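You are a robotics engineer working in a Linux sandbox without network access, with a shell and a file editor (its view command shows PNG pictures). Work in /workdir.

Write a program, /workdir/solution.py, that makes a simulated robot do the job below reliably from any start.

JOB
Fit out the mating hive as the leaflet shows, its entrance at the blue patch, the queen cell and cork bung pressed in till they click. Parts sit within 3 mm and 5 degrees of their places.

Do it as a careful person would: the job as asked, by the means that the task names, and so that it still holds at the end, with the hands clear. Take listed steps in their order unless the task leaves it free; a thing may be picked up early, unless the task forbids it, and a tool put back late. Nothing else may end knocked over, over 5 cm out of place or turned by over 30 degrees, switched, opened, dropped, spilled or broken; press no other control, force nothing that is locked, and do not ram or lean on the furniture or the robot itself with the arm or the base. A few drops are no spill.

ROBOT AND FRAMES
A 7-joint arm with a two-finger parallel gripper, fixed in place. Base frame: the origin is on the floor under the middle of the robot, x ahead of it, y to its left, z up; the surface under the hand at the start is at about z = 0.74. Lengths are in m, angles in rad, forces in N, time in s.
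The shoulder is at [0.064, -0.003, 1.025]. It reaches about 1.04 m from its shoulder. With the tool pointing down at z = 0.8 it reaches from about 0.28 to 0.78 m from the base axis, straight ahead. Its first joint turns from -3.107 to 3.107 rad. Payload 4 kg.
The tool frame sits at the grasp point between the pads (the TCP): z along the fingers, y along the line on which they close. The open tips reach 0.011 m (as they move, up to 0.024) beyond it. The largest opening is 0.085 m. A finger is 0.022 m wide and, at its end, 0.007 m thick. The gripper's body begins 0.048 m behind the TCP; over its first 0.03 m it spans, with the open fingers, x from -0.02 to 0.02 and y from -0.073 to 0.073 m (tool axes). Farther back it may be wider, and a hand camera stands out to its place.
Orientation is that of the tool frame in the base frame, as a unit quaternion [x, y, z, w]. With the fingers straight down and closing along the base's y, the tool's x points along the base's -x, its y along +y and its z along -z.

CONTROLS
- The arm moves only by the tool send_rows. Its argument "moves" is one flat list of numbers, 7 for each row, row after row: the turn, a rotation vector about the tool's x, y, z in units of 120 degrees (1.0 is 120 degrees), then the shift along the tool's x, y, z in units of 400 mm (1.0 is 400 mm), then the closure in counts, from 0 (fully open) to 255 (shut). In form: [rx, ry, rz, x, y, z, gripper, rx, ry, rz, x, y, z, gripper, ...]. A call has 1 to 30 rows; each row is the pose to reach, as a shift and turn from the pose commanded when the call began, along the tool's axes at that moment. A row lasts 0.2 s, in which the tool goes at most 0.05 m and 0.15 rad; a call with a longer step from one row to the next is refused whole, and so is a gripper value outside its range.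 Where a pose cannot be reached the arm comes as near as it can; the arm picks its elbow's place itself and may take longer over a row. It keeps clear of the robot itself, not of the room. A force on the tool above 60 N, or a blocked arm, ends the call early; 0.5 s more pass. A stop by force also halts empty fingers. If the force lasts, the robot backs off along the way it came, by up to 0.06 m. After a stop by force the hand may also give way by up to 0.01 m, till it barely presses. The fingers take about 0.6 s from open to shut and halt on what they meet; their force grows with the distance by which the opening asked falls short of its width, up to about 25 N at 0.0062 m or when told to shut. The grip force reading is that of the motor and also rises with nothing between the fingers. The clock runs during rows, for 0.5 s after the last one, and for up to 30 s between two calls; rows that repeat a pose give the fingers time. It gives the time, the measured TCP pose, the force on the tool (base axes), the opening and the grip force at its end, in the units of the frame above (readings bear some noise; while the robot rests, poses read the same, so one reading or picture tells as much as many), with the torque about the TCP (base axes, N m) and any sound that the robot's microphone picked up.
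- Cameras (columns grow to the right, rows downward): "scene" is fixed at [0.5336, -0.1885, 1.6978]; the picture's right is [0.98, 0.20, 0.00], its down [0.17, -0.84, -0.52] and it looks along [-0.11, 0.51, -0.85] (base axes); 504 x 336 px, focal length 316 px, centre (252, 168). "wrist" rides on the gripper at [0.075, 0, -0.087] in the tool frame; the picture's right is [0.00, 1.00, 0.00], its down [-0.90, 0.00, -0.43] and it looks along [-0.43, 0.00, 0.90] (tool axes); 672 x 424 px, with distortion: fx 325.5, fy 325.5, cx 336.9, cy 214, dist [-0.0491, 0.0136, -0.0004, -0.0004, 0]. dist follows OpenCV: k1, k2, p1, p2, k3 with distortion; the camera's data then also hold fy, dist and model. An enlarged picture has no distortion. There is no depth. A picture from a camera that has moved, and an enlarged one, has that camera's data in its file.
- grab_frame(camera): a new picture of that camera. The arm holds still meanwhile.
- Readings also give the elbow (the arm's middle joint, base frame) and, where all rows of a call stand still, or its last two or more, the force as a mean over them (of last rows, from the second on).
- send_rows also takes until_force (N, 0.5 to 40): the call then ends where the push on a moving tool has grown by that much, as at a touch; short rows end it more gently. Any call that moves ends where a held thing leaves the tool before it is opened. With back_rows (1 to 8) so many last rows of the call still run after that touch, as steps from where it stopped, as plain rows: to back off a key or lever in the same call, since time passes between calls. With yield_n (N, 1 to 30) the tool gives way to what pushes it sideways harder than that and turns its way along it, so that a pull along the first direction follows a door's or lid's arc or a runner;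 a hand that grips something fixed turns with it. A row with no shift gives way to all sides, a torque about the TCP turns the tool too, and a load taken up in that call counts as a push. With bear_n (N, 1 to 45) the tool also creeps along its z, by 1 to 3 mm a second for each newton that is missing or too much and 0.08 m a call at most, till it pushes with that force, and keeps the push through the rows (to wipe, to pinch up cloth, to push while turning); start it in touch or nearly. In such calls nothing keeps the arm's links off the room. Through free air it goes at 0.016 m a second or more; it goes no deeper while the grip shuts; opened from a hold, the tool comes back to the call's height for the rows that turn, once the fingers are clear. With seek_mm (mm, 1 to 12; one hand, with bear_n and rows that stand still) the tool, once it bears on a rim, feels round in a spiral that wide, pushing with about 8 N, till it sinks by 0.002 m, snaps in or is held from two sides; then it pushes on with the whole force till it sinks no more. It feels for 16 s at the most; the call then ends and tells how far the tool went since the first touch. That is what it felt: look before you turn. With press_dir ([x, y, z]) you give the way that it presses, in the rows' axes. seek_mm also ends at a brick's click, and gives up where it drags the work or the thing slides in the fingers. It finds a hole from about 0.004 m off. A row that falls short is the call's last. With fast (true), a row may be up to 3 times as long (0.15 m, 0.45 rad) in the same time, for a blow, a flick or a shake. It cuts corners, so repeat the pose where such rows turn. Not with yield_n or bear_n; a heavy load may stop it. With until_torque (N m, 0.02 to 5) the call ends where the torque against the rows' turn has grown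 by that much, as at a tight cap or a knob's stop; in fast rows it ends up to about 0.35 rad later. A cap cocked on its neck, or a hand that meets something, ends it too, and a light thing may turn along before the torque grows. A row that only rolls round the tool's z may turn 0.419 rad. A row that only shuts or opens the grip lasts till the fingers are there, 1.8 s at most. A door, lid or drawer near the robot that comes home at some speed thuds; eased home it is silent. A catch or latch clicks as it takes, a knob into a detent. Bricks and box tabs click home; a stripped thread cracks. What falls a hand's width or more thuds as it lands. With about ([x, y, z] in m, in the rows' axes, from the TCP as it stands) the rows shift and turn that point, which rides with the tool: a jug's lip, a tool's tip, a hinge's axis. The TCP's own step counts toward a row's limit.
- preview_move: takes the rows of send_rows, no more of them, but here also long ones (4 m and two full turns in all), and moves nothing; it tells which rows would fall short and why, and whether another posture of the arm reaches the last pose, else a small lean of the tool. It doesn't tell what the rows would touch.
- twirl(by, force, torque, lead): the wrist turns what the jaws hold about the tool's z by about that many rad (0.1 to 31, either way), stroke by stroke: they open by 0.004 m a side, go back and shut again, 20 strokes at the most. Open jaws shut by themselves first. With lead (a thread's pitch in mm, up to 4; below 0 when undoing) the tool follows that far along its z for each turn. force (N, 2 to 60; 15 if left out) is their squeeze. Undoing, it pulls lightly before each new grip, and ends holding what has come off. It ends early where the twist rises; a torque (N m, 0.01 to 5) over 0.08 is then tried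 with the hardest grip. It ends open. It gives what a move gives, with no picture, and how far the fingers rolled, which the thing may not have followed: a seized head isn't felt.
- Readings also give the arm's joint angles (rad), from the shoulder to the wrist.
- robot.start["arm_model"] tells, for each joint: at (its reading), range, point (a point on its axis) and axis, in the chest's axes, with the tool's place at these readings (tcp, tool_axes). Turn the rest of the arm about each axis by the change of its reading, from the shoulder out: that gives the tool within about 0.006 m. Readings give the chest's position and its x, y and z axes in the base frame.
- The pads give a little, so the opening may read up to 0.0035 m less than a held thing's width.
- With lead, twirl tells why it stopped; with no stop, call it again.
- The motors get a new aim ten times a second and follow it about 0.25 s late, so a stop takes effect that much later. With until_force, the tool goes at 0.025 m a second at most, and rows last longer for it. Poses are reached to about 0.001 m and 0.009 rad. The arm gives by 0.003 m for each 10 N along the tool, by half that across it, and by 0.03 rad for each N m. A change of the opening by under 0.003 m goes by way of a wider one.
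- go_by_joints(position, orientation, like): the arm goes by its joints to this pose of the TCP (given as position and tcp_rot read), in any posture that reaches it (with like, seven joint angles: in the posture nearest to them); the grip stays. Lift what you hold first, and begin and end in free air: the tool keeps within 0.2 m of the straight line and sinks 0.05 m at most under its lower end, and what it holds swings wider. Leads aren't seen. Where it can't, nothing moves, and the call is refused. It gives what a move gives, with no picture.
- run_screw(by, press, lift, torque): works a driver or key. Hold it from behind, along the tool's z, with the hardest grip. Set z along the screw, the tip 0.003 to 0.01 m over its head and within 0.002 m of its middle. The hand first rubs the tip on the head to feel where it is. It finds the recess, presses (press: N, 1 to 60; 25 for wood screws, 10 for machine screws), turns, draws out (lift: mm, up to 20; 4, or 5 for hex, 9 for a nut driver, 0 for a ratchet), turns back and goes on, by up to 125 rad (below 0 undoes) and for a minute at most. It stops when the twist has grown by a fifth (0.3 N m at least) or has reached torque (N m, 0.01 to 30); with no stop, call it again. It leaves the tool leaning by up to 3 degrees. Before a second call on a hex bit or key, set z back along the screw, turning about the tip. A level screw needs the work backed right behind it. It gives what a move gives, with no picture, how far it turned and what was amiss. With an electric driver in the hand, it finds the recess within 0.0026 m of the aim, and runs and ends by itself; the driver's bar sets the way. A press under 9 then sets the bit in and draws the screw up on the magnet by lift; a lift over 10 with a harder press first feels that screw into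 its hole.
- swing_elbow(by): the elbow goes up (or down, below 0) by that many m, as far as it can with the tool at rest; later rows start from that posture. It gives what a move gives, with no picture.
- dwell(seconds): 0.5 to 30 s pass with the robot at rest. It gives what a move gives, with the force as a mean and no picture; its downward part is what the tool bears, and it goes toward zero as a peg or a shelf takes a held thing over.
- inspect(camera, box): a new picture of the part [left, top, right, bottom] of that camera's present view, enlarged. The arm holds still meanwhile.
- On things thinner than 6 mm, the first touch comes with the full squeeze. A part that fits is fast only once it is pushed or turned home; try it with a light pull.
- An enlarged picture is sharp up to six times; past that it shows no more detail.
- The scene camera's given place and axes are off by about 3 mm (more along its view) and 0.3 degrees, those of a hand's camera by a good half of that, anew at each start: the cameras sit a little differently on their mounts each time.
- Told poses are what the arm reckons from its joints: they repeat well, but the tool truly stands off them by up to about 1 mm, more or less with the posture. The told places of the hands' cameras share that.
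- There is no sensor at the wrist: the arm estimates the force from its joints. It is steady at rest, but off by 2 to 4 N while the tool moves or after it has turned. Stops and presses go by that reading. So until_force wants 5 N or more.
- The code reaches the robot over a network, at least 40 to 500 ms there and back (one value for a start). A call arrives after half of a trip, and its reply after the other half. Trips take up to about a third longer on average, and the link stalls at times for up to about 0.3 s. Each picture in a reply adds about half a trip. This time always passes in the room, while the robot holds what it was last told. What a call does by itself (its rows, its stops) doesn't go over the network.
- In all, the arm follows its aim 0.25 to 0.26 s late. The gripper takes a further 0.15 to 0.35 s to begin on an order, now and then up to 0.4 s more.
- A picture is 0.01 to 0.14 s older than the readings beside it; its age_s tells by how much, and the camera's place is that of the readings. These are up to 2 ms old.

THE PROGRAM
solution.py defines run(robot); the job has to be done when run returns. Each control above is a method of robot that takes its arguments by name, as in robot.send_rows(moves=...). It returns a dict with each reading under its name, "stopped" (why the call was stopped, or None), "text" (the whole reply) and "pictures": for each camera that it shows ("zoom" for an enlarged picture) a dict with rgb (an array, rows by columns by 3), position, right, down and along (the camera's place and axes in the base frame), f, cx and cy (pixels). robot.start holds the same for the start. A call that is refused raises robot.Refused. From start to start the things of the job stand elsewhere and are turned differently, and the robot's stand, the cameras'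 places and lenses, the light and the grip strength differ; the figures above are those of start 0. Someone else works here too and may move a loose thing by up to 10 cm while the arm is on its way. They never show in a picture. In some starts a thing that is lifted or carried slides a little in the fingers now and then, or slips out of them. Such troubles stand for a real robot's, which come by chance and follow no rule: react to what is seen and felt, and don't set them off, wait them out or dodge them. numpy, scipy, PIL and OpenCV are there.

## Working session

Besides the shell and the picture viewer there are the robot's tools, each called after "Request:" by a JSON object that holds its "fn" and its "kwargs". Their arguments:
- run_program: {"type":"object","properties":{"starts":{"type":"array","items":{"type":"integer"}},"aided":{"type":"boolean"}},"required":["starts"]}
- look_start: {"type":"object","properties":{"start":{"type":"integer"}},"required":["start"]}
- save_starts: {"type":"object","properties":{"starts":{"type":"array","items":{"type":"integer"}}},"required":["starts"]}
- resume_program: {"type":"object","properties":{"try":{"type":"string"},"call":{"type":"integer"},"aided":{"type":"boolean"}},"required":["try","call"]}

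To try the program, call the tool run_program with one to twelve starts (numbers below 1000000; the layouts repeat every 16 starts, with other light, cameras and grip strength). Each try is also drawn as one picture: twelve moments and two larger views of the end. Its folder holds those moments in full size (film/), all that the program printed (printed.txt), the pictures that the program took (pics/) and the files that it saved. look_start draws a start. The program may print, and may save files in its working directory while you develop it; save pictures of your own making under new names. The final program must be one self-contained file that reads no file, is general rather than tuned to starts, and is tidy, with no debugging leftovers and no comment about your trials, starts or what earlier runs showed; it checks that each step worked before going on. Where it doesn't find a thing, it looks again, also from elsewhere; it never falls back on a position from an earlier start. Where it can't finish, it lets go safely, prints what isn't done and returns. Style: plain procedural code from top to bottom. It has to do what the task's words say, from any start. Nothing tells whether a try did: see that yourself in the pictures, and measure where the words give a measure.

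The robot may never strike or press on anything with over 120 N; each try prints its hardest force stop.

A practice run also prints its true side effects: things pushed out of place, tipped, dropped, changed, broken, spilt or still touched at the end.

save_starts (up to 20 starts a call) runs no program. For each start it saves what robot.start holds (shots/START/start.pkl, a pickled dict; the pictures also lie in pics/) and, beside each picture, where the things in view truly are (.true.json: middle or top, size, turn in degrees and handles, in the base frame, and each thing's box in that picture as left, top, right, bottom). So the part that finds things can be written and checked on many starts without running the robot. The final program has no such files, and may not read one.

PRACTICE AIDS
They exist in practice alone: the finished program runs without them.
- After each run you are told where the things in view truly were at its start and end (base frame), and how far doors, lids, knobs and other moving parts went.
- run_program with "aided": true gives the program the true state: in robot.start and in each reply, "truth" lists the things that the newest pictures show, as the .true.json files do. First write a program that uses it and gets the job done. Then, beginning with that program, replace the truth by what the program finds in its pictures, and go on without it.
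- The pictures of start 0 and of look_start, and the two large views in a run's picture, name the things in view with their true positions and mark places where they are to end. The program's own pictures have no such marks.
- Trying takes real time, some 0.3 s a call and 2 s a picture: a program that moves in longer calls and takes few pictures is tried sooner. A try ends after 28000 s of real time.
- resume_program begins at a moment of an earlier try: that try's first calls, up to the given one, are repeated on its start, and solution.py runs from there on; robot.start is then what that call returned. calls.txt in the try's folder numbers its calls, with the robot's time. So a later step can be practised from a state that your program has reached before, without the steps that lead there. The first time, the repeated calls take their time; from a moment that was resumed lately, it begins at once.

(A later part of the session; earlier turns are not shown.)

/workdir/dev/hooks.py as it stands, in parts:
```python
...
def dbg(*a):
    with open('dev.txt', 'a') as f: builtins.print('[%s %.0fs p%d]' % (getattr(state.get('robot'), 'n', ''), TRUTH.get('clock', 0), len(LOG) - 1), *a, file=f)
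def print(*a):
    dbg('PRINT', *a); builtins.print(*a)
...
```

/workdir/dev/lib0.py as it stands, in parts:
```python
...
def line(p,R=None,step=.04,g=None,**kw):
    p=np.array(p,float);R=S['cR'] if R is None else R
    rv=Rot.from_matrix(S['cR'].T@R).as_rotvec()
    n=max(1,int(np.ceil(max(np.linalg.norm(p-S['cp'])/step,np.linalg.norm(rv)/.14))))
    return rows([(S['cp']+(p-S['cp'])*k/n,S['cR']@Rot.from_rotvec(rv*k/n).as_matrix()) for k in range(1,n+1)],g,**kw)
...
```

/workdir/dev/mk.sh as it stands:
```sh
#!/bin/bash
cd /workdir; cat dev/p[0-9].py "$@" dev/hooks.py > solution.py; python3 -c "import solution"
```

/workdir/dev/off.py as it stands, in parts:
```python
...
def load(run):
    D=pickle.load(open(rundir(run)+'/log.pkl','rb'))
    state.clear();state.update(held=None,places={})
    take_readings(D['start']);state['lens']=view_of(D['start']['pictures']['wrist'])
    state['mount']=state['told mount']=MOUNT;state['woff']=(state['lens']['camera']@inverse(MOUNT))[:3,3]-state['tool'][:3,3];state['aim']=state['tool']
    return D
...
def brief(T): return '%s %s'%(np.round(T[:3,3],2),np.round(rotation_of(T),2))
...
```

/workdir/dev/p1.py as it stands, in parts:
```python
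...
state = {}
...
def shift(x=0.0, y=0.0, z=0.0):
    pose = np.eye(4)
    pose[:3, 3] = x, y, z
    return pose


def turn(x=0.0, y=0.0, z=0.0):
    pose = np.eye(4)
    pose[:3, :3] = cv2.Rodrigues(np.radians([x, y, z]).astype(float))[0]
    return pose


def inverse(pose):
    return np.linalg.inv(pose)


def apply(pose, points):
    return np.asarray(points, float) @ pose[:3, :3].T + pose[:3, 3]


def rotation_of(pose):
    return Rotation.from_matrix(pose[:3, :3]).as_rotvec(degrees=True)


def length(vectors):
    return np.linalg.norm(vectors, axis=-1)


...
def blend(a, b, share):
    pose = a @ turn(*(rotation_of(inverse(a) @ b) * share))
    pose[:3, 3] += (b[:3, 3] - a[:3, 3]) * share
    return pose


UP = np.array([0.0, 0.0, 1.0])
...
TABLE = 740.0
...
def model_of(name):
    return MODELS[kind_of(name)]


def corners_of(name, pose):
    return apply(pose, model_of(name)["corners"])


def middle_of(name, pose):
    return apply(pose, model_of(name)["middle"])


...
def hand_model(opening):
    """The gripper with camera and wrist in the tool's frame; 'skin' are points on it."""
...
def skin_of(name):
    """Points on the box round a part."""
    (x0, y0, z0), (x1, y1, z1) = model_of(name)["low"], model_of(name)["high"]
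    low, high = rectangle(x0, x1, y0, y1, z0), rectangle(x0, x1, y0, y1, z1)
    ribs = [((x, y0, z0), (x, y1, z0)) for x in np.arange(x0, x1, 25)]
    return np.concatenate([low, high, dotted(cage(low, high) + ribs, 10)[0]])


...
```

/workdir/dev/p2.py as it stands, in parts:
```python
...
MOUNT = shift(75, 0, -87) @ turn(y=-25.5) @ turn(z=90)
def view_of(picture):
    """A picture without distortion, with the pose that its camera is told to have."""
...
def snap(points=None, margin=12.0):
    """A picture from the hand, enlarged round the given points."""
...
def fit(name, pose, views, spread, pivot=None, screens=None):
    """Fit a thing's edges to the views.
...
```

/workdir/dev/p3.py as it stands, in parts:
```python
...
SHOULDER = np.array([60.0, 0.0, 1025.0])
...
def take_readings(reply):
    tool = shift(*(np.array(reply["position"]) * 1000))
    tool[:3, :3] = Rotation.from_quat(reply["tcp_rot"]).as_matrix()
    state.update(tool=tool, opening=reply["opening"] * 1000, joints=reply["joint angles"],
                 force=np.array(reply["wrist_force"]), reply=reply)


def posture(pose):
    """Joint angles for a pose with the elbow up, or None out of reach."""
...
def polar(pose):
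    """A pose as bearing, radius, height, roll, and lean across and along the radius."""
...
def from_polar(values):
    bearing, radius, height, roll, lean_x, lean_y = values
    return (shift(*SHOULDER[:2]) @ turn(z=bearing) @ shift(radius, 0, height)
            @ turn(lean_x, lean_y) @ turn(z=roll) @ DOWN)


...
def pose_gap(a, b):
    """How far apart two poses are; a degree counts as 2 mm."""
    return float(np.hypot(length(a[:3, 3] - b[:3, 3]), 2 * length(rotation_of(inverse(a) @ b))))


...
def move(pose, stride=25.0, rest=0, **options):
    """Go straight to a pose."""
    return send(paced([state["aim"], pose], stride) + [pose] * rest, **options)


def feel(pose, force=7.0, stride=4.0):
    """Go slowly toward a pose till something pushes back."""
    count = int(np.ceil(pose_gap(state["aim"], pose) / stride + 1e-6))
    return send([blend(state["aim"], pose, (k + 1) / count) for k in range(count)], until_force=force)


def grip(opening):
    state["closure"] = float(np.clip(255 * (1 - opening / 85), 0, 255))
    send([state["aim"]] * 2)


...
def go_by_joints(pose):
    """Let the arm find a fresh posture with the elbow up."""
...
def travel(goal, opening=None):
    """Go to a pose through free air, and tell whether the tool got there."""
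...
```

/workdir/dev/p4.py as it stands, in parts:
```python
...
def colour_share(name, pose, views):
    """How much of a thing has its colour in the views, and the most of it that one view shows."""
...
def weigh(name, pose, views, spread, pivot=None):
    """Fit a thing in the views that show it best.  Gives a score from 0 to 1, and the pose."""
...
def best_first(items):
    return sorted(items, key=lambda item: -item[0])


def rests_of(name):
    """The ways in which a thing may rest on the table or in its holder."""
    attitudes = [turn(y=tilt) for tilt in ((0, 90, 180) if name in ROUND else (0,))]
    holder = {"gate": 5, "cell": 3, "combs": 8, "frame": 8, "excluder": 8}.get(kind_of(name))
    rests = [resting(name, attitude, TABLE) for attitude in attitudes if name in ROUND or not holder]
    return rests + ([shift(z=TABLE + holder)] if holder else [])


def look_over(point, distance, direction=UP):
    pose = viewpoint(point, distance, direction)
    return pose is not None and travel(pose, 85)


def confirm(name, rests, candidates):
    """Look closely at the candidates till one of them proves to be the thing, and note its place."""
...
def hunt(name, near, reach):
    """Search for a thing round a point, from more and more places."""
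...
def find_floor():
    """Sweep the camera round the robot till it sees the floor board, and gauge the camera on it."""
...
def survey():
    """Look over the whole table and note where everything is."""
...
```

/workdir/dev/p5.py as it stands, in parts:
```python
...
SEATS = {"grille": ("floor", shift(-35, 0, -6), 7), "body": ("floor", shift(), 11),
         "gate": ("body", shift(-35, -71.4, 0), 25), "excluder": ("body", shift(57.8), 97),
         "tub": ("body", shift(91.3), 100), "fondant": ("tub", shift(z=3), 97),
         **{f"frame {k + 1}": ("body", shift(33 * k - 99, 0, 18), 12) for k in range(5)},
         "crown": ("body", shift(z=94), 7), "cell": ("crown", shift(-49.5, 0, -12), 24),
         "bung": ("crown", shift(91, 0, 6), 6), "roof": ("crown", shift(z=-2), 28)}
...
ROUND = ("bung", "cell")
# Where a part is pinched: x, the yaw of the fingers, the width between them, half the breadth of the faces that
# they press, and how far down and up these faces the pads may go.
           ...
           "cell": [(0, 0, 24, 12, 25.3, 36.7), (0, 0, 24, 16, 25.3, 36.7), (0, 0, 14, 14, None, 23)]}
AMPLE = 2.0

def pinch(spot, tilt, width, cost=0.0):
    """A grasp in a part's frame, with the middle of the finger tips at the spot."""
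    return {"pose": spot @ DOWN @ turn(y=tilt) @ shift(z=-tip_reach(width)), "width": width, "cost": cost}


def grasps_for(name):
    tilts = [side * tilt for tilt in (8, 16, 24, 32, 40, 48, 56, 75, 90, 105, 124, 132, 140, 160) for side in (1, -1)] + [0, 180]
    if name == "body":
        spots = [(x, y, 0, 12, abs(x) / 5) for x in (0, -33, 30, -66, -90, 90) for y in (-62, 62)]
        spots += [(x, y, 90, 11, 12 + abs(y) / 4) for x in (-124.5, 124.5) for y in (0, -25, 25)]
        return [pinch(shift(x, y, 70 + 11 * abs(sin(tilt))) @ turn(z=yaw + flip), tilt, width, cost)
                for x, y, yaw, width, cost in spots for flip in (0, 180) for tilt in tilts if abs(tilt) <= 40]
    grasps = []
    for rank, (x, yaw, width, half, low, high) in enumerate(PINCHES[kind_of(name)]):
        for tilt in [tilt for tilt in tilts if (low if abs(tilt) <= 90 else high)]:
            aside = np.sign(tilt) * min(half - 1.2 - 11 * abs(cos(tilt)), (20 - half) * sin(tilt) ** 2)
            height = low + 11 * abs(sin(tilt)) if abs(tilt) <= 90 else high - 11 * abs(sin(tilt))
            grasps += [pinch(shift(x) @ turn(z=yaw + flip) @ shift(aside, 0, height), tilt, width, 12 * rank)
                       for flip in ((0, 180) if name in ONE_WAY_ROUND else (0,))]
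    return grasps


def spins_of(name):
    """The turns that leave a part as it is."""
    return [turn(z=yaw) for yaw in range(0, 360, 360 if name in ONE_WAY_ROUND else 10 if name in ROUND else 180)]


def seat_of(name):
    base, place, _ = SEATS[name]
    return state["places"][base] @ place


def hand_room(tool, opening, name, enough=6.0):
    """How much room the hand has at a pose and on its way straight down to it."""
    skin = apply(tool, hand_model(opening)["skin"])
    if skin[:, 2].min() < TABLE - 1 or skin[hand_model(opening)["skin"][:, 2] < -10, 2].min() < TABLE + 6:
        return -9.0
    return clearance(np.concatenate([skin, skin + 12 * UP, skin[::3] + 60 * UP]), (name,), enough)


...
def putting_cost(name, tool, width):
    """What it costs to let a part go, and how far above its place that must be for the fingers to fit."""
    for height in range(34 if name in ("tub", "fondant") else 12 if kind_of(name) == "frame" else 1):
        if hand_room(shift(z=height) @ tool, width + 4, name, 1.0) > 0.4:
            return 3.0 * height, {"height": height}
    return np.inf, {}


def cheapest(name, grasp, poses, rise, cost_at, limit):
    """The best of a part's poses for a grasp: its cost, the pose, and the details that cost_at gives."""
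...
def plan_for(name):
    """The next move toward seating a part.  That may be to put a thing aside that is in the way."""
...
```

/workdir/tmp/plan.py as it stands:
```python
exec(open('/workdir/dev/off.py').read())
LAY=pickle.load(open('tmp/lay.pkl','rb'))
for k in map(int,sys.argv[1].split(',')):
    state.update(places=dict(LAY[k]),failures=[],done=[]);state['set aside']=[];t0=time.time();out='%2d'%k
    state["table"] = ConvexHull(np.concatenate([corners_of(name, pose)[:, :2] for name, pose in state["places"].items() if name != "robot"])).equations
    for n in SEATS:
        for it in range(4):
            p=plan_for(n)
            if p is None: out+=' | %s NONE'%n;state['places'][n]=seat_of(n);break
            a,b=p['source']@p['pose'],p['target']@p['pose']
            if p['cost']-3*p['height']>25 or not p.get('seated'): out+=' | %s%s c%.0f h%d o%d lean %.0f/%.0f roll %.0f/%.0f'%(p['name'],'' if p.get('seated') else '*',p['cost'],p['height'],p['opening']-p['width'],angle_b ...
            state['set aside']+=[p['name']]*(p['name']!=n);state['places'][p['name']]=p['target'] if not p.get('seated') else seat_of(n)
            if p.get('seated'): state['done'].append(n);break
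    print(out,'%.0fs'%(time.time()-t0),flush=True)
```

```bash
cd /workdir; python3 - <<'E'
import re
s=open('dev/p5.py').read()
a=s.index('# Where a part is pinched');b=s.index('AMPLE = 2.0')
s=s[:a]+'''# Where a part is pinched: a frame along whose y the fingers close, the width between them, half the breadth of the
# faces that they press, and how far down and up these faces the pads may go.
ACROSS = turn(z=90)
PINCHES = {"grille": [(shift(), 8, 20, 5.5, None)], "gate": [(ACROSS, 44, 3.3, 31, 20)],
           "excluder": [(ACROSS, 4, 54, 74, 22)], "tub": [(ACROSS, 50, 53, 79, 20)],
           "fondant": [(ACROSS, 36, 45, 66, 20)], "frame": [(ACROSS, 18, 61, 68, None)],
           "crown": [(shift(10) @ ACROSS, 20, 20, 13.5, None)], "roof": [(shift(), 20, 20, 43.5, None)],
           "bung": [(shift(), 34, 17, 7.5, 18.5)],
           "cell": [(shift(), 24, 12, 25.3, 36.7), (shift(), 24, 16, 25.3, 36.7), (shift(), 14, 14, None, 23),
                    (shift(z=19) @ turn(x=90), 38, 12, -9, None), (shift(z=19) @ turn(x=-90), 38, 12, -9, None)]}
'''+s[b:]
s=s.replace("for rank, (x, yaw, width, half, low, high) in","for rank, (site, width, half, low, high) in")
s=s.replace("pinch(shift(x) @ turn(z=yaw + flip) @ shift(aside, 0, height)","pinch(site @ turn(z=flip) @ shift(aside, 0, height)")
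open('dev/p5.py','w').write(s)
s=open('dev/p3.py').read()
s=s.replace('''                 force=np.array(reply["wrist_force"]), reply=reply)
''','''                 force=np.array(reply["wrist_force"]), reply=reply)
    if any(line.startswith("heard") and ("snap" in line or "click" in line) for line in reply["text"].splitlines()):
        state["clicked"] = True
''')
open('dev/p3.py','w').write(s)
E
cat > dev/p6.py <<'E'
# ---------------------------------------------------------------- taking and putting

def above(pose, height):
    """The pose lifted by a height, or by as much of it as the arm reaches."""
    while height > 0 and posture(shift(z=height) @ pose) is None:
        height -= 5
    return shift(z=max(height, 0)) @ pose


def home_in(goal, heights):
    """Near a pose in steps, and learn on the way how far the arm stays off its aim there."""
    for height in heights:
        lag = state["aim"][:3, 3] - state["tool"][:3, 3]
        state["lag"] = 0.6 * state["lag"] + 0.4 * lag.clip(-1.2, 1.2)
        stopped = move(shift(*(state["lag"] + height * UP)) @ goal, stride=12.0, rest=1, until_force=10)
        if stopped:
            return stopped
    return None


def holding(plan):
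    return abs(state["opening"] - plan["width"]) < min(3.5, plan["width"] / 2)


def find_again(name, pose):
    """Look for a part where it was last known to be, then round there, then all over the table."""
    state["places"].pop(name, None)
    dbg('FIND AGAIN', name, brief(pose))
    return (confirm(name, rests_of(name), [(1, pose)]) or hunt(name, middle_of(name, pose), 170)
            or hunt(name, state["places"]["floor"][:3, 3], 600))


def all_in_place():
    """Tell whether the loose parts near the hand are where they were, and find those again that are not."""
    view, places, calm = snap(), state["places"], True
    for name, pose in [(name, places[name]) for name in SEATS if name in places and name not in state["done"]]:
        near = length(apply(pose, skin_of(name))[:, :2] - view["tool"][:2, 3]).min() < 170
        if near and colour_share(name, pose, [view])[1] > 0.5:
            score = weigh(name, pose, [view], (2, 2, 0.5, 0.3, 0.3, 1))[0]
            dbg('  wide', name, round(score, 2))
            if score < 0.3:
                calm &= find_again(name, pose) and length(middle_of(name, places[name]) - middle_of(name, pose)) < 4
    return calm


def take(plan):
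    """Pick a part up, and tell whether the fingers hold it."""
    name, pose = plan["name"], plan["source"]
    goal = pose @ plan["pose"]
    tips = apply(goal, hand_model(plan["opening"])["skin"])[:, 2].min()
    over = corners_of(name, pose)[:, 2].max() - tips
    if not (travel(above(goal, max(over + 60, TABLE + 130 - tips)), 85) and all_in_place()):
        return False
    grip(plan["opening"])
    if not travel(shift(z=over + 14) @ goal):
        state["failures"].append(goal)
        return False
    lean = 2.0 if name == "excluder" else 0.6
    score, seen = weigh(name, pose, [snap(corners_of(name, pose))], (3, 3, 1, lean, lean, 3))
    dbg(' seen', name, brief(inverse(pose) @ seen), round(score, 2), 'joints', np.degrees(state["joints"]).round())
    if score < SURE:
        state["failures"].append(goal)
        find_again(name, pose)
        return False
    state["places"][name], goal = seen, seen @ plan["pose"]
    if length(middle_of(name, seen) - middle_of(name, pose)) > 4:
        return False
    stopped = home_in(goal, [over + 8, over + 4]) or feel(shift(*state["lag"]) @ goal)
    dbg(' down', stopped, brief(inverse(goal) @ state["tool"]), state["force"])
    if not stopped or pose_gap(goal, state["tool"]) < 3:
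        grip(plan["width"] - 3.5 if name == "cell" and plan["width"] > 30 else 0)
        dbg(' shut', state["opening"], state["reply"]["grip_force"], brief(inverse(goal) @ state["tool"]), state["force"])
        if holding(plan):
            state["held"] = (name, inverse(plan["pose"]))
            del state["places"][name]
            way = seen[:3, 2] if seen[2, 2] > 0.99 else UP
            stopped = feel(shift(*(35 * way)) @ state["aim"], force=25, stride=5)
            dbg(' lifted', stopped, state["opening"], state["force"])
            return True
        grip(plan["opening"])
    state["failures"].append(goal)
    move(above(goal, over + 30))
    return False


def look_in_hand(view):
    """Measure how the part lies in the fingers; it may have slid there."""
    name, in_hand = state["held"]
    found = [(score - doubt, pose) for spread, doubt in (((2, 0.3, 2, 1, 3, 0.5), 0), ((5, 0.3, 6, 1, 5, 0.5), 0.04),
                                                         ((12, 0.3, 10, 1, 14, 0.5), 0.1))
             for score, pose in [weigh(name, view["tool"] @ in_hand, [view], spread, view["tool"] @ shift(z=15))]]
    score, pose = best_first(found)[0]
    dbg(' in hand', name, brief(inverse(view["tool"] @ in_hand) @ pose), [round(float(s), 2) for s, _ in found])
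    if score > SURE:
        state["held"] = (name, inverse(view["tool"]) @ pose)


def look_at_work(name):
    """Measure the held part and its seat in one picture."""
    base = SEATS[name][0]
    view = snap(np.concatenate([corners_of(name, state["tool"] @ state["held"][1]), corners_of(name, seat_of(name))]), 25)
    look_in_hand(view)
    view["screens"].append((model_of(name), view["tool"] @ state["held"][1], 1.0))
    pose, support, _ = fit(base, state["places"][base], [view], (1, 1, 0.3, 0.05, 0.05, 0.3))
    dbg(' base', base, brief(inverse(state["places"][base]) @ pose), round(support, 2), 'joints', np.degrees(state["joints"]).round())
    if support > SURE and name not in ("crown", "roof"):
        change = pose @ inverse(state["places"][base])
        for part in ("floor", *state["done"]):
            state["places"][part] = change @ state["places"][part]


def let_go(plan):
    """Open the fingers a little, note where the part is left, and draw the hand away."""
    name, in_hand = state["held"]
    move(shift(z=state["tool"][2, 3] - state["aim"][2, 3]) @ state["aim"])
    state["held"], state["places"][name] = None, state["tool"] @ in_hand
    grip(plan["width"] + (10 if hand_room(state["tool"], plan["width"] + 10, name) > 2 else 4))
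    feel(shift(z=25) @ state["aim"], force=12, stride=5)
    move(above(state["aim"], 35))


def insert(plan):
    """Carry the held part to its seat and ease it in.  Tells whether it went in, and leaves the fingers shut."""
    name, entry = plan["name"], SEATS[plan["name"]][2]
    way_round = inverse(seat_of(name)) @ plan["target"]

    def tool_at(x=0.0, y=0.0, z=0.0):
        return seat_of(name) @ shift(x, y, z) @ way_round @ inverse(state["held"][1])

    for x, y in ((0, 0), (0, 0), (1.2, 1.2), (-1.2, -1.2), (1.2, -1.2), (-1.2, 1.2)):
        for off_wall, height in ((-8, 115), (-8, entry + 14)) if name == "gate" else ((0, entry + 18),):
            if not (holding(plan) and travel(tool_at(0, off_wall, height))):
                return False
            look_at_work(name)
        height = putting_cost(name, tool_at(), plan["width"])[1].get("height", plan["height"])
        state["clicked"] = False
        stopped = not holding(plan) or home_in(tool_at(x, y), [entry + 10, entry + 7, entry + 4.5, entry + 2.5])
        for z, stride in ((max(entry - 8, height), 1.5), (height + 3, 4.0), (height or -12, 1.0)):
            if not stopped and tool_at(z=z)[2, 3] < state["aim"][2, 3]:
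                stopped = feel(shift(*state["lag"]) @ tool_at(x, y, z), stride=stride)
        dbg(' inserted', str(stopped)[:50], height, brief(inverse(tool_at()) @ state["tool"]), state["force"], state["clicked"])
        if not holding(plan):
            return False
        if name in ROUND and not state["clicked"] and state["tool"][2, 3] < tool_at(z=4.5)[2, 3]:
            feel(shift(z=-15) @ state["aim"], force=25, stride=1)
        if state["tool"][2, 3] > tool_at(z=height + 2.5)[2, 3]:
            look_in_hand(snap(corners_of(name, state["tool"] @ state["held"][1]), 25))
        if state["tool"][2, 3] < tool_at(z=height + 2.5)[2, 3] or name in ROUND and state["clicked"]:
            return True
        feel(tool_at(x, y, entry + 14), force=25)
    return False


def set_down(plan):
    """Carry the held part to its patch of the table and lower it till it rests there."""
    name = plan["name"]
    if not (holding(plan) and travel(shift(z=20) @ plan["target"] @ inverse(state["held"][1]))):
        return False
    look_in_hand(snap(corners_of(name, state["tool"] @ state["held"][1]), 25))
    goal = plan["target"] @ inverse(state["held"][1])
    if not feel(shift(z=4) @ goal):
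        feel(shift(z=-4) @ goal, force=6, stride=1)
    dbg(' set down', brief(inverse(goal) @ state["tool"]), state["force"])
    return holding(plan)


def sits_right(name):
    """Check in pictures, from a second side if need be, that the part sits in its seat."""
    seat, views = seat_of(name), []
    middle, front = middle_of(name, seat), -state["places"]["floor"][:3, 1]
    grip(85)
    for direction in (None, UP + 0.5 * front):
        if direction is None or look_over(middle, 250 + model_of(name)["size"] / 3, direction):
            views.append(snap(corners_of(name, seat), 20))
            found = [(support - doubt, pose) for slack, doubt in ((1.5, 0), (5, 0.06))
                     for pose, support, _ in [fit(name, seat, views, (slack, slack, slack, slack / 2, slack / 2, slack / 2))]]
            support, pose = best_first(found)[0]
            share = colour_share(name, pose, views)
            dbg('SEATED', name, brief(inverse(seat) @ pose), [round(float(s), 2) for s, _ in found], share)
            if (support > SURE and length(middle_of(name, pose) - middle) < 3
                    and length(rotation_of(inverse(seat) @ pose)) < 4):
                state["places"][name] = blend(seat, pose, 0.5)
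                return True
    return False


def press_home(name):
    """Press on a plug with the shut fingers till it clicks."""
    plan = cheapest(name, pinch(shift(z=model_of(name)["high"][2]), 0, 0), [seat_of(name) @ spin for spin in spins_of(name)],
                    30, putting_cost, np.inf)
    goal = plan[1] @ pinch(shift(z=model_of(name)["high"][2]), 0, 0)["pose"]
    if travel(shift(z=25) @ goal, 0):
        feel(shift(z=-15) @ goal, force=30, stride=2)
        move(above(goal, 60))


def install(name):
    """Get a part into its seat, and tell whether it sits there."""
    places = state["places"]
    state["failures"] = []
    for _ in range(12):
        if name not in places and not hunt(name, places["floor"][:3, 3], 600):
            return False
        plan = plan_for(name)
        dbg('PLAN', name, plan and {k: (brief(v) if np.ndim(v) else v) for k, v in plan.items()})
        if plan is None:
            return False
        if not take(plan):
            continue
        part = plan["name"]
        if insert(plan) if plan.get("seated") else set_down(plan):
            let_go(plan)
            if not plan.get("seated"):
                state["set aside"] += [part] if part != name else []
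                find_again(part, places[part])
                continue
            if sits_right(name):
                if name in ROUND and not state["clicked"]:
                    press_home(name)
                return True
            find_again(part, places[part])
        elif holding(plan):
            set_down(dict(plan, target=plan["source"]))
            let_go(plan)
            find_again(part, places[part])
        else:
            pose, state["held"] = state["tool"] @ state["held"][1], None
            dbg('LOST', part, brief(pose), 'hive', brief(inverse(places["floor"]) @ pose), 'from', brief(inverse(plan["source"]) @ pose))
            move(above(state["aim"], 60))
            find_again(part, pose)
    return False


def run(robot):
    state.clear()
    state.update({"robot": robot, "held": None, "mount": MOUNT, "lag": np.zeros(3), "done": [], "set aside": [],
                  "places": {"robot": shift(*SHOULDER[:2], TABLE)}})
    take_readings(robot.start)
    state.update(aim=state["tool"], closure=255 * max(0.0, 1 - state["opening"] / 85),
                 lens=view_of(robot.start["pictures"]["wrist"]))
    move(shift(z=max(0, 1100 - state["aim"][2, 3])) @ state["aim"], 45)
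    go_by_joints(from_polar((polar(state["aim"])[0], 420, 1130, 0, 0, 0)))
    if find_floor():
        survey()
        for name in SEATS:
            if not install(name):
                break
            state["done"].append(name)
    move(above(state["aim"], 80))
    missing = [name for name in SEATS if name not in state["done"]]
    print("Not fitted: " + ", ".join(missing) if missing else "The hive is fitted out.")
E
export OMP_NUM_THREADS=1 OPENBLAS_NUM_THREADS=1; time python3 tmp/plan.py 15; python3 - <<'E'
import pickle,glob,numpy as np
for r in sorted(glob.glob('/workdir/runs/009_*')+glob.glob('/workdir/runs/010_*')):
    D=pickle.load(open(r+'/log.pkl','rb'))['start'];print(r[-2:],D['position'],D['tcp_rot'],np.degrees(D['joint angles']).round(),D['opening'])
E
```

```text
15 | cell* c41 h0 o9 lean 0/0 roll 64/4 | cell c55 h0 o14 lean 42/48 roll 90/-2 14s
16 [0.353, 0.2946, 1.0234] [0.0, 1.0, 0.0, 0.0] [ 43.  16.  -3.  92.   1.  72. 134.] 0.0852
17 [0.4218, 0.1829, 1.0328] [0.0, 1.0, 0.0, 0.0] [ -1.  18. -38.  91.  11.  74. 142.] 0.0853
18 [0.4809, 0.253, 1.0462] [0.0, 1.0, 0.0, 0.0] [ 16.  28. -24.  73.  11.  82. 140.] 0.0851
19 [0.1515, 0.344, 1.0921] [0.004, 1.0, 0.0, 0.0] [ 75.   6.   0.  92.   0.  82. 105.] 0.0851
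20 [0.1989, 0.4078, 0.9968] [-0.001, 1.0, 0.001, 0.0] [ 70.  19.  -1.  92.   0.  68. 109.] 0.0851
21 [0.502, -0.178, 1.0264] [0.0, 1.0, 0.0, 0.0] [   4.   27.   41.   81.  -18.   79. -142.] 0.0853
22 [0.0626, 0.371, 1.0871] [0.0, 1.0, 0.001, -0.001] [88.  8. -1. 90.  0. 82. 91.] 0.0852
23 [0.1868, 0.4201, 1.0315] [0.0, 1.0, 0.0, 0.0] [ 73.  19.  -0.  86.   0.  75. 107.] 0.0852
24 [0.4574, 0.0476, 1.0536] [0.0, 1.0, 0.0, 0.0] [-37.  24. -63.  89.  21.  81. 152.] 0.0851
25 [0.1078, 0.3602, 1.0859] [0.001, 1.0, 0.0, 0.0] [82.  7. -1. 91.  0. 81. 98.] 0.0853
26 [0.2245, -0.4009, 0.9949] [0.0, 1.0, 0.0, 0.0] [ -67.   20.    2.   92.   -1.   68. -112.] 0.0852
27 [0.5392, 0.0683, 0.9937] [0.001, 1.0, 0.0, 0.0] [-23.  36. -54.  81.  30.  78. 147.] 0.0851
28 [0.3125, 0.2839, 1.0386] [0.0, 1.0, 0.0, 0.0] [ 43.  11.  -6.  96.   1.  73. 131.] 0.0851
29 [0.4572, 0.0549, 1.0296] [0.001, 1.0, 0.0, 0.001] [-36.  26. -64.  92.  23.  77. 149.] 0.0851
30 [0.4809, -0.1249, 1.0148] [0.0, 1.0, 0.0, 0.0] [  13.   22.   42.   90.  -15.   74. -148.] 0.0851
31 [0.3622, 0.283, 1.0371] [0.0, 1.0, 0.0, 0.0] [ 37.  16.  -7.  90.   2.  74. 135.] 0.0853
real	0m15.241s
user	0m14.957s
sys	0m0.121s
```

```bash
cd /workdir; dev/mk.sh
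```

```text
(no output)
```

Request:
{"fn": "run_program", "kwargs": {"starts": [32,34], "aided": true}}

```text
start 32: the program ran to its end; ended at 1088 s after 610 calls; force stops 0; side effects: none; picture: runs/014_start32/film.png
truly, at the start (base frame, m): hive body middle [0.164, 0.793, 0.79], turned 131.0 degrees; floor grille middle [0.201, 0.41, 0.748], turned -50.0 degrees; feeder tub middle [0.41, 0.248, 0.786], turned -43.0 degrees; comb frame middle [0.58, 0.346, 0.788], turned -45.0 degrees; fondant block middle [0.341, 0.273, 0.78], turned -47.0 degrees; comb frame middle [0.608, 0.318, 0.788], turned -45.0 degrees; comb frame middle [0.636, 0.29, 0.788], turned -45.0 degrees; comb frame middle [0.665, 0.262, 0.788], turned -45.0 degrees; entrance gate middle [0.269, 0.332, 0.771], turned -45.0 degrees; comb frame middle [0.693, 0.233, 0.788], turned -45.0 degrees; crown board middle [0.551, 0.117, 0.753], turned -43.0 degrees; hive roof middle [0.051, 0.634, 0.769], turned -45.0 degrees; queen excluder middle [0.726, 0.2, 0.796], turned -45.0 degrees; queen cell middle [0.258, 0.463, 0.762], turned 45.0 degrees; cork bung middle [0.334, 0.386, 0.75], turned 36.0 degrees
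truly, at the end (base frame, m): hive body middle [0.437, 0.481, 0.82], turned -45.0 degrees; entrance gate middle [0.366, 0.458, 0.796], turned -45.0 degrees; hive roof middle [0.44, 0.485, 0.891], turned -45.0 degrees; leaflet middle [0.604, 0.614, 0.873], turned -38.0 degrees
The hive is fitted out.

start 34: the program ran to its end; ended at 955 s after 628 calls; force stops 0; side effects: none; picture: runs/014_start34/film.png
truly, at the start (base frame, m): hive body middle [0.532, 0.32, 0.79], turned -87.0 degrees; floor grille middle [0.285, 0.168, 0.748], turned -100.0 degrees; feeder tub middle [0.303, -0.105, 0.786], turned 91.0 degrees; comb frame middle [0.505, -0.165, 0.788], turned -90.0 degrees; fondant block middle [0.333, -0.034, 0.78], turned -84.0 degrees; comb frame middle [0.505, -0.205, 0.788], turned -90.0 degrees; comb frame middle [0.505, -0.245, 0.788], turned -90.0 degrees; comb frame middle [0.505, -0.285, 0.788], turned -90.0 degrees; entrance gate middle [0.275, 0.045, 0.771], turned -90.0 degrees; comb frame middle [0.505, -0.325, 0.788], turned -90.0 degrees; crown board middle [0.346, -0.312, 0.753], turned -88.0 degrees; hive roof middle [0.338, 0.399, 0.769], turned -89.0 degrees; queen excluder middle [0.505, -0.372, 0.796], turned -90.0 degrees; queen cell middle [0.363, 0.07, 0.759], turned -57.0 degrees; cork bung middle [0.366, 0.039, 0.75], turned -8.0 degrees; leaflet middle [0.78, 0.011, 0.873], turned -106.0 degrees
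truly, at the end (base frame, m): hive body middle [0.5, 0.031, 0.82], turned -90.0 degrees; entrance gate middle [0.435, 0.066, 0.796], turned 90.0 degrees; hive roof middle [0.505, 0.031, 0.891], turned -90.0 degrees; leaflet middle [0.785, 0.009, 0.873], turned -105.0 degrees
The hive is fitted out.
```

```bash
cd /workdir; cut -c1-200 runs/014_start32/dev.txt | grep -v -e " down None" -e " shut " -e "lifted None" -e "wide" | sed 's/np.float64//g' | head -130
```

```text
[8 19s p1] confirm floor [((0.89), '[440.2 484.7 767.8] [  0.07   0.04 -44.76]'), ((0.46), '[457.1 467.9 768.1] [  0.02  -0.12 -44.74]')]
[33 58s p10] mount [ 0.8 -1.  -3.3] [-0.11 -0.05  0.16] [441.2 485.2 770.3] [  0.     0.   -44.93]
[36 70s p11] confirm body [((0.7), '[159.2 790.2 739.7] [ -0.06  -0.15 130.68]'), ((0.58), '[151.8 798.5 740. ] [ -0.1   -0.   130.71]')]
[39 76s p12] confirm roof [((0.91), '[ 50.4 634.4 739.5] [ -0.01   0.   135.13]'), ((0.65), '[ 62.3 622.5 739.6] [ -0.02  -0.09 -44.88]')]
[42 86s p13] confirm crown [((0.95), '[551.6 117.8 740.1] [  0.01  -0.04 -42.8 ]'), ((0.58), '[566.3 104.1 740.1] [ -0.1    0.07 137.15]')]
[45 93s p14] confirm combs [((0.72), '[636.  291.1 748.1] [  0.02   0.03 -44.87]'), ((0.7), '[636.  291.  748.1] [  0.     0.   -44.86]')]
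[48 99s p15] confirm tub [((0.77), '[410.2 248.4 740.3] [  0.    -0.08 -42.49]'), ((0.48), '[418.6 257.6 740.2] [ -0.06   0.12 137.45]')]
[51 105s p16] confirm fondant [((0.68), '[340.8 273.1 739.8] [  0.01   0.01 132.65]'), ((0.53), '[334.8 267.6 739.8] [ -0.01   0.01 -47.38]')]
[54 112s p17] confirm gate [((0.72), '[268.7 332.9 745. ] [  0.    -0.   135.03]'), ((0.56), '[263.5 337.7 745. ] [  0.15   0.33 134.96]')]
[57 118s p18] confirm grille [((0.64), '[200.4 410.2 739.7] [ -0.03   0.02 -49.79]'), ((0.63), '[200.4 410.2 739.7] [ -0.02   0.02 -49.78]')]
[60 133s p19] confirm bung [((0.83), '[334.1 386.5 740.1] [ 0.  -0.   0.1]'), ((0.52), '[334.2 387.1 760. ] [-179.44   14.12    0.  ]')]
[63 146s p20] confirm cell [((0.72), '[258.  463.6 743. ] [-0.   -0.02 -0.09]'), ((0.61), '[258.1 463.6 740.1] [-0.   -0.02  0.02]')]
[63 146s p20] PLAN grille {'pose': '[ 0.  0. 30.] [180.   0.   0.]', 'width': 8, 'cost': (2.8037400750672883), 'name': 'grille', 'source': '[200.4 410.2 739.7] [  0.03   0.03 130.21]', 'targ
[70 158s p22]  seen grille [-1.6 -0.1  0.6] [ 0.   -0.34 -0.09] 0.7 joints [ 58.  39. -19. 107.  20.  37.  41.]
[78 173s p23]  in hand grille [-0.2  0.1  0.2] [ 0.14 -0.09  0.03] [0.75, 0.72, 0.67]
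[78 173s p23]  base floor [0.9 0.2 0.1] [-0.    0.    0.01] 0.86 joints [ 45.  57. -22.  62.  20.  65.  68.]
[83 181s p23]  inserted stopped in row 7: the force on the tool changed by 0 [-0.1  0.4 -5.2] [0.43 0.2  0.08] [-0.7  0.3 -1. ] False
[85 183s p24]  in hand grille [0.3 0.1 0.5] [ 0.35 -0.63  0.02] [0.74, 0.71, 0.66]
[89 188s p25]  in hand grille [-0.4 -0.1 -0.5] [-0.3   0.49 -0.03] [0.73, 0.7, 0.64]
[89 188s p25]  base floor [-0.2 -0.1 -0. ] [-0.    0.    0.01] 0.81 joints [ 46.  56. -22.  63.  21.  65.  68.]
[94 196s p25]  inserted stopped in row 7: the force on the tool changed by 0 [ 0.3  0.5 -5.8] [-0.05  0.56 -0.15] [ 0.2 -0.9  0.3] False
[96 198s p26]  in hand grille [ 0. -0. -0.] [-0.03 -0.24  0.02] [0.76, 0.73, 0.68]
[100 203s p27]  in hand grille [0.  0.  0.1] [-0.01  0.22  0.02] [0.75, 0.71, 0.63]
[100 203s p27]  base floor [ 0.  -0.1 -0.1] [-0.    0.    0.02] 0.82 joints [ 45.  56. -22.  62.  21.  65.  68.]
[106 214s p27]  inserted stopped in row 8: the force on the tool changed by 0 [-1.7  2.4 -4.1] [-0.48  0.24 -0.16] [-2.4 -0.4  4.8] False
[108 215s p28]  in hand grille [0.9 0.1 1.8] [-0.42 -1.27 -0.23] [0.55, 0.53, 0.49]
[112 220s p29]  in hand grille [-0.9 -0.3 -1.6] [-0.81  1.07  0.1 ] [0.76, 0.71, 0.66]
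[112 220s p29]  base floor [0.1 0.1 0.2] [-0.    0.01  0.  ] 0.83 joints [ 47.  57. -21.  61.  21.  67.  67.]
[117 228s p29]  inserted stopped in row 7: the force on the tool changed by 0 [ 1.1 -0.3 -6.6] [ 0.28 -0.14 -0.12] [ 0.7 -1.6  1.8] False
[119 230s p30]  in hand grille [-0.1 -0.  -0.1] [-0.02 -0.14  0.13] [0.78, 0.75, 0.71]
[123 235s p31]  in hand grille [0.  0.1 0.1] [0.18 0.16 0.01] [0.73, 0.7, 0.59]
[123 235s p31]  base floor [-0.   0.2 -0.1] [-0.   -0.    0.01] 0.81 joints [ 46.  58. -22.  59.  20.  68.  68.]
[129 245s p31]  inserted stopped in row 8: the force on the tool changed by 0 [-1.7 -1.  -3.4] [ 0.7  -0.14  0.36] [-0.1  0.1  1.3] False
[131 247s p32]  in hand grille [0.1 0.5 0.1] [ 1.71 -0.6   0.2 ] [0.72, 0.54, 0.52]
[135 252s p33]  in hand grille [ 0.  -0.1  0.1] [ 0.09  0.12 -0.16] [0.79, 0.76, 0.71]
[135 252s p33]  base floor [-0.2 -0.1  0.1] [-0.    0.   -0.02] 0.82 joints [ 46.  56. -22.  63.  21.  64.  67.]
[140 261s p33]  inserted stopped in row 7: the force on the tool changed by 0 [ 0.9  1.9 -5.9] [-0.02  0.25 -0.22] [ 0.1 -1.7  0.2] False
[142 262s p34]  in hand grille [ 0.  -0.1  0.1] [-0.08 -0.31 -0.07] [0.8, 0.77, 0.72]
[144 268s p34]    >> send_rows ['stopped in row 14: the held thing left the tool; the commanded pose is now the measured one']
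[148 275s p34] FIND AGAIN grille [200.9 408.2 768. ] [ -0.21  -0.02 130.59]
[151 279s p35] confirm grille [((0.62), '[205.4 413.6 739.6] [  0.01   0.01 -51.78]'), ((0.5), '[201.7 418.3 739.7] [  0.03   0.02 -51.82]')]
[151 279s p35] PLAN grille {'pose': '[ 0.  0. 30.] [180.   0.   0.]', 'width': 8, 'cost': (2.7763372293015607), 'name': 'grille', 'source': '[205.4 413.6 739.6] [  0.01  -0.01 128.22]', 'tar
[158 290s p37]  seen grille [-1.8  0.2  0.7] [ 0.05 -0.23  0.01] 0.71 joints [ 57.  39. -19. 107.  20.  38.  40.]
[166 304s p38]  in hand grille [ 1.4  0.1 -0. ] [ 0.03 -0.3   0.03] [0.78, 0.75, 0.7]
[166 304s p38]  base floor [ 0.2  0.  -0. ] [-0.    0.    0.02] 0.78 joints [ 45.  56. -22.  62.  20.  65.  69.]
[172 315s p38]  inserted stopped in row 7: the force on the tool changed by 0 [-0.3  0.4  0.1] [-0.24  0.27 -0.08] [ 0.5 -0.4  0.1] False
[179 325s p39] SEATED grille [-0.8  0.2 -0.3] [0.04 0.03 0.04] [0.74, 0.68] (1.0, (1.0))
[179 325s p39] PLAN body {'pose': '[-66.   62.   94.5] [180.   0.   0.]', 'width': 12, 'cost': (22.082750263514598), 'name': 'body', 'source': '[159.2 790.2 739.7] [ -0.06  -0.15 130.68]', '
[187 338s p41]  seen body [-0.1 -0.2  0.3] [-0.11 -0.01  0.01] 0.72 joints [ 79.  69. -19.  20.  17.  92.  45.]
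[196 361s p42]  in hand body [-12.5   0.1  -9.8] [ 0.17  8.83 -0.07] [0.68, 0.66, 0.61]
[196 361s p42]  base floor [-0.5  0.  -0. ] [ 0.   -0.   -0.01] 0.89 joints [ 60.  64.  17.  28. -15.  89. -97.]
[203 374s p42]  inserted stopped in row 9: the force on the tool changed by 0 [0.1 0.3 0.5] [-0.32  0.46 -0.14] [-0.4 -1.1 -1.1] False
[210 385s p43] SEATED body [ 0.  -1.1 -0.8] [-0.18  0.1   0.17] [0.78, 0.72] (0.8151260504201681, (0.595))
[210 385s p43] PLAN gate {'pose': '[ -0.  -14.5  55.1] [-118.71 -118.71  -16.68]', 'width': 44, 'cost': (19.751068568811647), 'name': 'gate', 'source': '[268.7 332.9 745. ] [  0.     0.   -4
[217 398s p45]  seen gate [ 0.2 -0.   0.2] [ 0.04  0.01 -0.01] 0.84 joints [ 65.  22.   4. 132.  15.  11. -31.]
[225 413s p46]  in hand gate [ 0.2  0.6 -0.8] [-0.03 -0.22 -0.12] [0.83, 0.81, 0.68]
[225 413s p46]  base body [ 0.5 -0.3 -0.1] [ 0.   -0.    0.02] 0.72 joints [ 57.  25.  -3.  96.   7.  43. -19.]
[228 417s p47]  in hand gate [ 0.  -0.3 -0.2] [-0.26 -0.05 -0.03] [0.31, 0.28, 0.22]
[228 417s p47]  base body [-0.   0.1 -0. ] [ 0.    0.   -0.02] 0.84 joints [ 58.  32.  -1. 102.   7.  31. -19.]
[235 430s p47]  inserted stopped in row 8: the force on the tool changed by 0 [ 0.5 -0.3 -0.8] [ 0.03 -0.08  0.3 ] [-0.9  0.4  1.1] False
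[242 440s p48] SEATED gate [0. 0. 0.] [ 0.  0. -0.] [0.0, -0.06] (0.0, 0.0)
[245 449s p49] SEATED gate [-0.4 -0.  -0.1] [ 0.25  0.05 -0.15] [0.71, 0.68] (0.9368421052631579, (0.95))
[245 449s p49] PLAN excluder {'pose': '[-0.  -4.1 99.8] [-123.13 -123.13   -8.61]', 'width': 4, 'cost': (10.527058140879255), 'name': 'excluder', 'source': '[724.4 203.1 748. ] [  1.2    2.8
[252 464s p51]  seen excluder [ 0.4 -0.8  0.2] [-0.62 -0.03 -0.04] 0.78 joints [11. 58. -8. 43. -0. 74. 30.]
[260 480s p52]  in hand excluder [-0.1  0.6 -3.1] [-0.19  0.05 -0.01] [0.65, 0.68, 0.61]
[260 480s p52]  base body [-0.7 -0.1 -0.1] [ 0.   -0.01  0.07] 0.79 joints [42. 39. -8. 64.  5. 70. -4.]
[267 497s p52]  inserted stopped in row 9: the force on the tool changed by 0 [ 0.1 -0.6 -1.8] [ 0.33 -0.26 -0.06] [ 0.6 -0.9  0.6] False
[274 507s p53] SEATED excluder [-0.5  0.4 -0. ] [-0.16 -0.15 -0.18] [0.64, 0.61] (0.66, (1.0))
[274 507s p53] PLAN tub {'pose': '[-0.   0.  99.9] [127.28 127.28   0.  ]', 'width': 50, 'cost': (63.399498844359414), 'name': 'tub', 'source': '[410.2 248.4 740.3] [  0.    -0.08 -42.49]', 
[281 519s p55]  seen tub [0.1 3.6 0. ] [-0.48  0.08  0.11] 0.46 joints [ 29.  29.  -8. 105.   6.  46.   7.]
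[289 534s p56]  in hand tub [ 0.  12.4 -0.8] [ 0.7  -0.12  0.19] [0.42, 0.7, 0.61]
[289 534s p56]  base body [ 0.2 -0.9  0.1] [ 0.01  0.   -0.2 ] 0.74 joints [40. 46. -8. 48.  6. 87. -1.]
[296 549s p56]  inserted None 20 [ -0.5  -0.5 -20.8] [ 0.15 -0.31  0.12] [-1.4 -0.3 -1.1] False
[303 558s p57] SEATED tub [-0.4 -0.9  0.1] [-0.15 -0.03  0.03] [0.76, 0.71] (0.6887755102040817, (0.98))
[303 558s p57] PLAN fondant {'pose': '[-0.  0. 89.] [127.28 127.28   0.  ]', 'width': 36, 'cost': (75.17352090842151), 'name': 'fondant', 'source': '[340.8 273.1 739.8] [ -0.01   0.01 -47.35
[310 570s p59]  seen fondant [0.2 0.1 0. ] [-0.13  0.03 -0.04] 0.76 joints [ 37.  27.  -9. 112.   6.  41.  -7.]
[318 586s p60]  in hand fondant [ 0.   0.8 -3. ] [ 0.06 -0.06 -0.01] [0.57, 0.52, 0.51]
[318 586s p60]  base tub [-0.  -0.6 -0. ] [ 0.   -0.    0.04] 0.78 joints [40. 46. -9. 50.  6. 85. -2.]
[325 600s p60]  inserted None 22 [  0.   -0.1 -22.6] [ 0.2  -0.52 -0.14] [-0.7  0.8 -4.6] False
[332 610s p61] SEATED fondant [ 0.2 -1.8  0.5] [-0.21 -0.18  1.12] [0.57, 0.5] (0.8592964824120602, (0.995))
[332 610s p61] PLAN frame 1 {'pose': '[-0.   0.  92.4] [127.28 127.28   0.  ]', 'width': 18, 'cost': (32.354762445193174), 'name': 'frame 1', 'source': '[579.3 347.5 748.2] [  0.02   0.03 -4
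[339 621s p63]  seen frame 1 [0.6 0.6 0.2] [-0.17  0.04 -0.09] 0.9 joints [30. 52. -8. 58.  7. 70.  7.]
[347 636s p64]  in hand frame 1 [-0.   0.3 -0.4] [ 0.54 -0.11 -0.07] [0.82, 0.77, 0.73]
[347 636s p64]  base body [-0.   1.3 -0.1] [-0.01  0.   -0.04] 0.7 joints [ 57.  52.  -8.  50.   6.  78. -19.]
[352 644s p64]  inserted None 8 [ 0.1 -0.3 -8.3] [0.09 0.   0.22] [-1.1 -0.5 -0.5] False
[359 654s p65] SEATED frame 1 [2.  0.7 1.2] [ 0.43 -1.89 -0.13] [0.78, 0.83] (1.0, (0.995))
[359 654s p65] PLAN frame 2 {'pose': '[-0.   0.  92.4] [127.28 127.28   0.  ]', 'width': 18, 'cost': (11.374888395780879), 'name': 'frame 2', 'source': '[607.7 319.3 748.1] [  0.02   0.03 -4
[366 665s p67]  seen frame 2 [0.4 0.7 0.4] [-0.11  0.01 -0.03] 0.94 joints [27. 54. -8. 56.  7. 72. 11.]
[374 681s p68]  in hand frame 2 [0.1 0.1 0.2] [ 0.36 -0.19 -0.05] [0.82, 0.79, 0.74]
[374 681s p68]  base body [-0.8 -0.1  0. ] [-0.01  0.   -0.01] 0.73 joints [ 54.  51.  -8.  53.   6.  77. -16.]
[380 691s p68]  inserted None 3 [ 0.1  0.1 -2.9] [0.02 0.08 0.08] [-0.2 -0.1 -0.3] False
[387 701s p69] SEATED frame 2 [ 2.2 -1.1  2.3] [-0.83 -1.8  -0.2 ] [0.76, 0.86] (1.0, (1.0))
[387 701s p69] PLAN frame 3 {'pose': '[-0.   0.  92.4] [127.28 127.28   0.  ]', 'width': 18, 'cost': (20.391925973974352), 'name': 'frame 3', 'source': '[636.  291.1 748.1] [  0.02   0.03 -4
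[394 713s p71]  seen frame 3 [0.5 0.7 0.5] [-0.15 -0.03 -0.03] 0.94 joints [24. 56. -8. 51.  6. 74. 15.]
[402 729s p72]  in hand frame 3 [ 0.  -0.1 -0.2] [ 0.38 -0.15 -0.14] [0.81, 0.8, 0.75]
[402 729s p72]  base body [-0.2  0.   0.2] [0.   0.   0.03] 0.72 joints [ 52.  50.  -8.  55.   6.  76. -13.]
[408 739s p72]  inserted None 3 [-0.3  0.2 -3.3] [ 0.1  -0.    0.05] [-0.4  0.2 -0.2] False
[415 749s p73] SEATED frame 3 [1.9 1.4 0.8] [ 1.06 -1.76 -0.13] [0.82, 0.85] (1.0, (0.995))
[415 749s p73] PLAN frame 4 {'pose': '[-0.   0.  92.4] [127.28 127.28   0.  ]', 'width': 18, 'cost': (11.39794443020368), 'name': 'frame 4', 'source': '[664.4 262.8 748.1] [  0.02   0.03 -44
[422 760s p75]  seen frame 4 [0.5 0.7 0.4] [-0.11  0.01 -0.04] 0.94 joints [21. 58. -7. 46.  6. 77. 19.]
[430 776s p76]  in hand frame 4 [-0.5 -0.4 -0.3] [ 0.4   0.24 -0.19] [0.8, 0.76, 0.64]
[430 776s p76]  base body [ 0.   0.1 -0.2] [ 0.01 -0.01 -0.03] 0.76 joints [ 48.  49.  -8.  56.   6.  75. -10.]
[436 787s p76]  inserted None 2 [ 0.4  0.2 -1.5] [ 0.01 -0.32  0.08] [0.  1.1 0.3] False
[443 797s p77] SEATED frame 4 [ 0.2  0.1 -0.3] [ 0.31 -0.01  0.05] [0.92, 0.87] (1.0, (0.995))
[443 797s p77] PLAN frame 5 {'pose': '[-0.   0.  92.4] [127.28 127.28   0.  ]', 'width': 18, 'cost': (12.660159008291512), 'name': 'frame 5', 'source': '[692.7 234.6 748.1] [  0.02   0.03 -4
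[450 809s p79]  seen frame 5 [ 0.7 -0.4  0.1] [ 0.2   0.01 -0.07] 0.91 joints [18. 61. -7. 39.  6. 81. 23.]
[458 824s p80]  in hand frame 5 [0.  1.1 1.1] [ 0.58 -0.14 -0.22] [0.75, 0.72, 0.7]
[458 824s p80]  base body [-0.  -0.1  0.2] [-0.    0.01  0.  ] 0.72 joints [45. 48. -7. 58.  5. 74. -7.]
[463 833s p80]  inserted None 6 [ 0.1 -0.4 -5.9] [ 0.02 -0.22  0.11] [ 0.  -0.7  1.5] False
[470 843s p81] SEATED frame 5 [2.8 1.1 0.6] [ 1.   -2.29  0.1 ] [0.76, 0.89] (1.0, (0.995))
[470 843s p81] PLAN crown {'pose': '[10.   0.  37.8] [127.28 127.28   0.  ]', 'width': 20, 'cost': (0.9100554560129659), 'name': 'crown', 'source': '[551.6 117.8 740.1] [  0.01  -0.04 -42.8 
[477 854s p83]  seen crown [-0.  -0.1  0.3] [0.08 0.05 0.05] 0.84 joints [ 8. 43. -7. 91.  7. 46. 29.]
[485 870s p84]  in hand crown [-0.1  0.8 -0.2] [0.33 0.05 0.02] [0.79, 0.75, 0.69]
[485 870s p84]  base body [ 0.  0. -0.] [ 0.  0. -0.] 0.0 joints [48. 48. -8. 55.  6. 77. -9.]
[491 880s p84]  inserted stopped in row 7: the force on the tool changed by 0 [ 0.3 -0.  -0.4] [ 0.29 -0.05  0.01] [1.  0.1 1.2] False
[498 891s p85] SEATED crown [-0.5  0.1  0.2] [ 0.2  -0.03  0.  ] [0.89, 0.84] (0.9401197604790419, (0.835))
[498 891s p85] PLAN cell {'pose': '[ 0.   0.  49.4] [180.   0.   0.]', 'width': 24, 'cost': (1.1554647090510617), 'name': 'cell', 'source': '[258.  463.6 743. ] [-0.02 -0.02 89.91]', 'target
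[505 902s p87]  seen cell [-0.2  0.1  0.2] [ 0.01 -0.03  0.01] 0.89 joints [ 56.  42. -18.  92.  16.  48.  10.]
[513 916s p88]  in hand cell [0.2 0.  0.4] [-0.01 -0.    0.  ] [0.8, 0.78, 0.74]
[513 916s p88]  base crown [-0.3 -0.1 -0.2] [-0. -0. -0.] 0.73 joints [ 52.  49. -10.  50.   8.  82.  -5.]
[520 929s p88]    >> send_rows ['heard: snap']
[520 929s p88]  inserted stopped in row 8: the force on the tool changed by 0 [-0.  0. -1.] [ 0.14 -0.16 -0.07] [-0.3  0.9  1.3] True
[527 939s p89] SEATED cell [-0.1 -0.1  0.6] [0.02 0.02 0.  ] [0.85, 0.84] (0.9490445859872612, (0.785))
[527 939s p89] PLAN bung {'pose': '[ 0.   0.  30.8] [180.   0.   0.]', 'width': 34, 'cost': (4.065206134708291), 'name': 'bung', 'source': '[334.1 386.5 740.1] [   0.     0.  -159.9]', 'targ
[534 953s p91]  seen bung [-0.2  0.5  0.3] [-0.01  0.    0.02] 0.88 joints [ 30.  48. -39.  99.  39.  48. 113.]
[542 971s p92]  in hand bung [-0.6 -0.1  1. ] [-0.76  0.35 -0.  ] [0.72, 0.7, 0.64]
[542 971s p92]  base crown [ 0.1  0.1 -0. ] [-0.01 -0.01 -0.16] 0.7 joints [40. 47. -7. 57.  5. 76. -1.]
[547 980s p92]    >> send_rows ['heard: snap']
[548 982s p92]  inserted stopped in row 7: the force on the tool changed by 0 [ 0.2 -0.1 -1.2] [ 0.57 -0.39 -0.12] [0.4 0.  0.2] True
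[555 991s p93] SEATED bung [-0.1 -0.4  1. ] [-0.01 -0.01 -0.01] [0.88, 0.84] (0.9470588235294117, (0.85))
```

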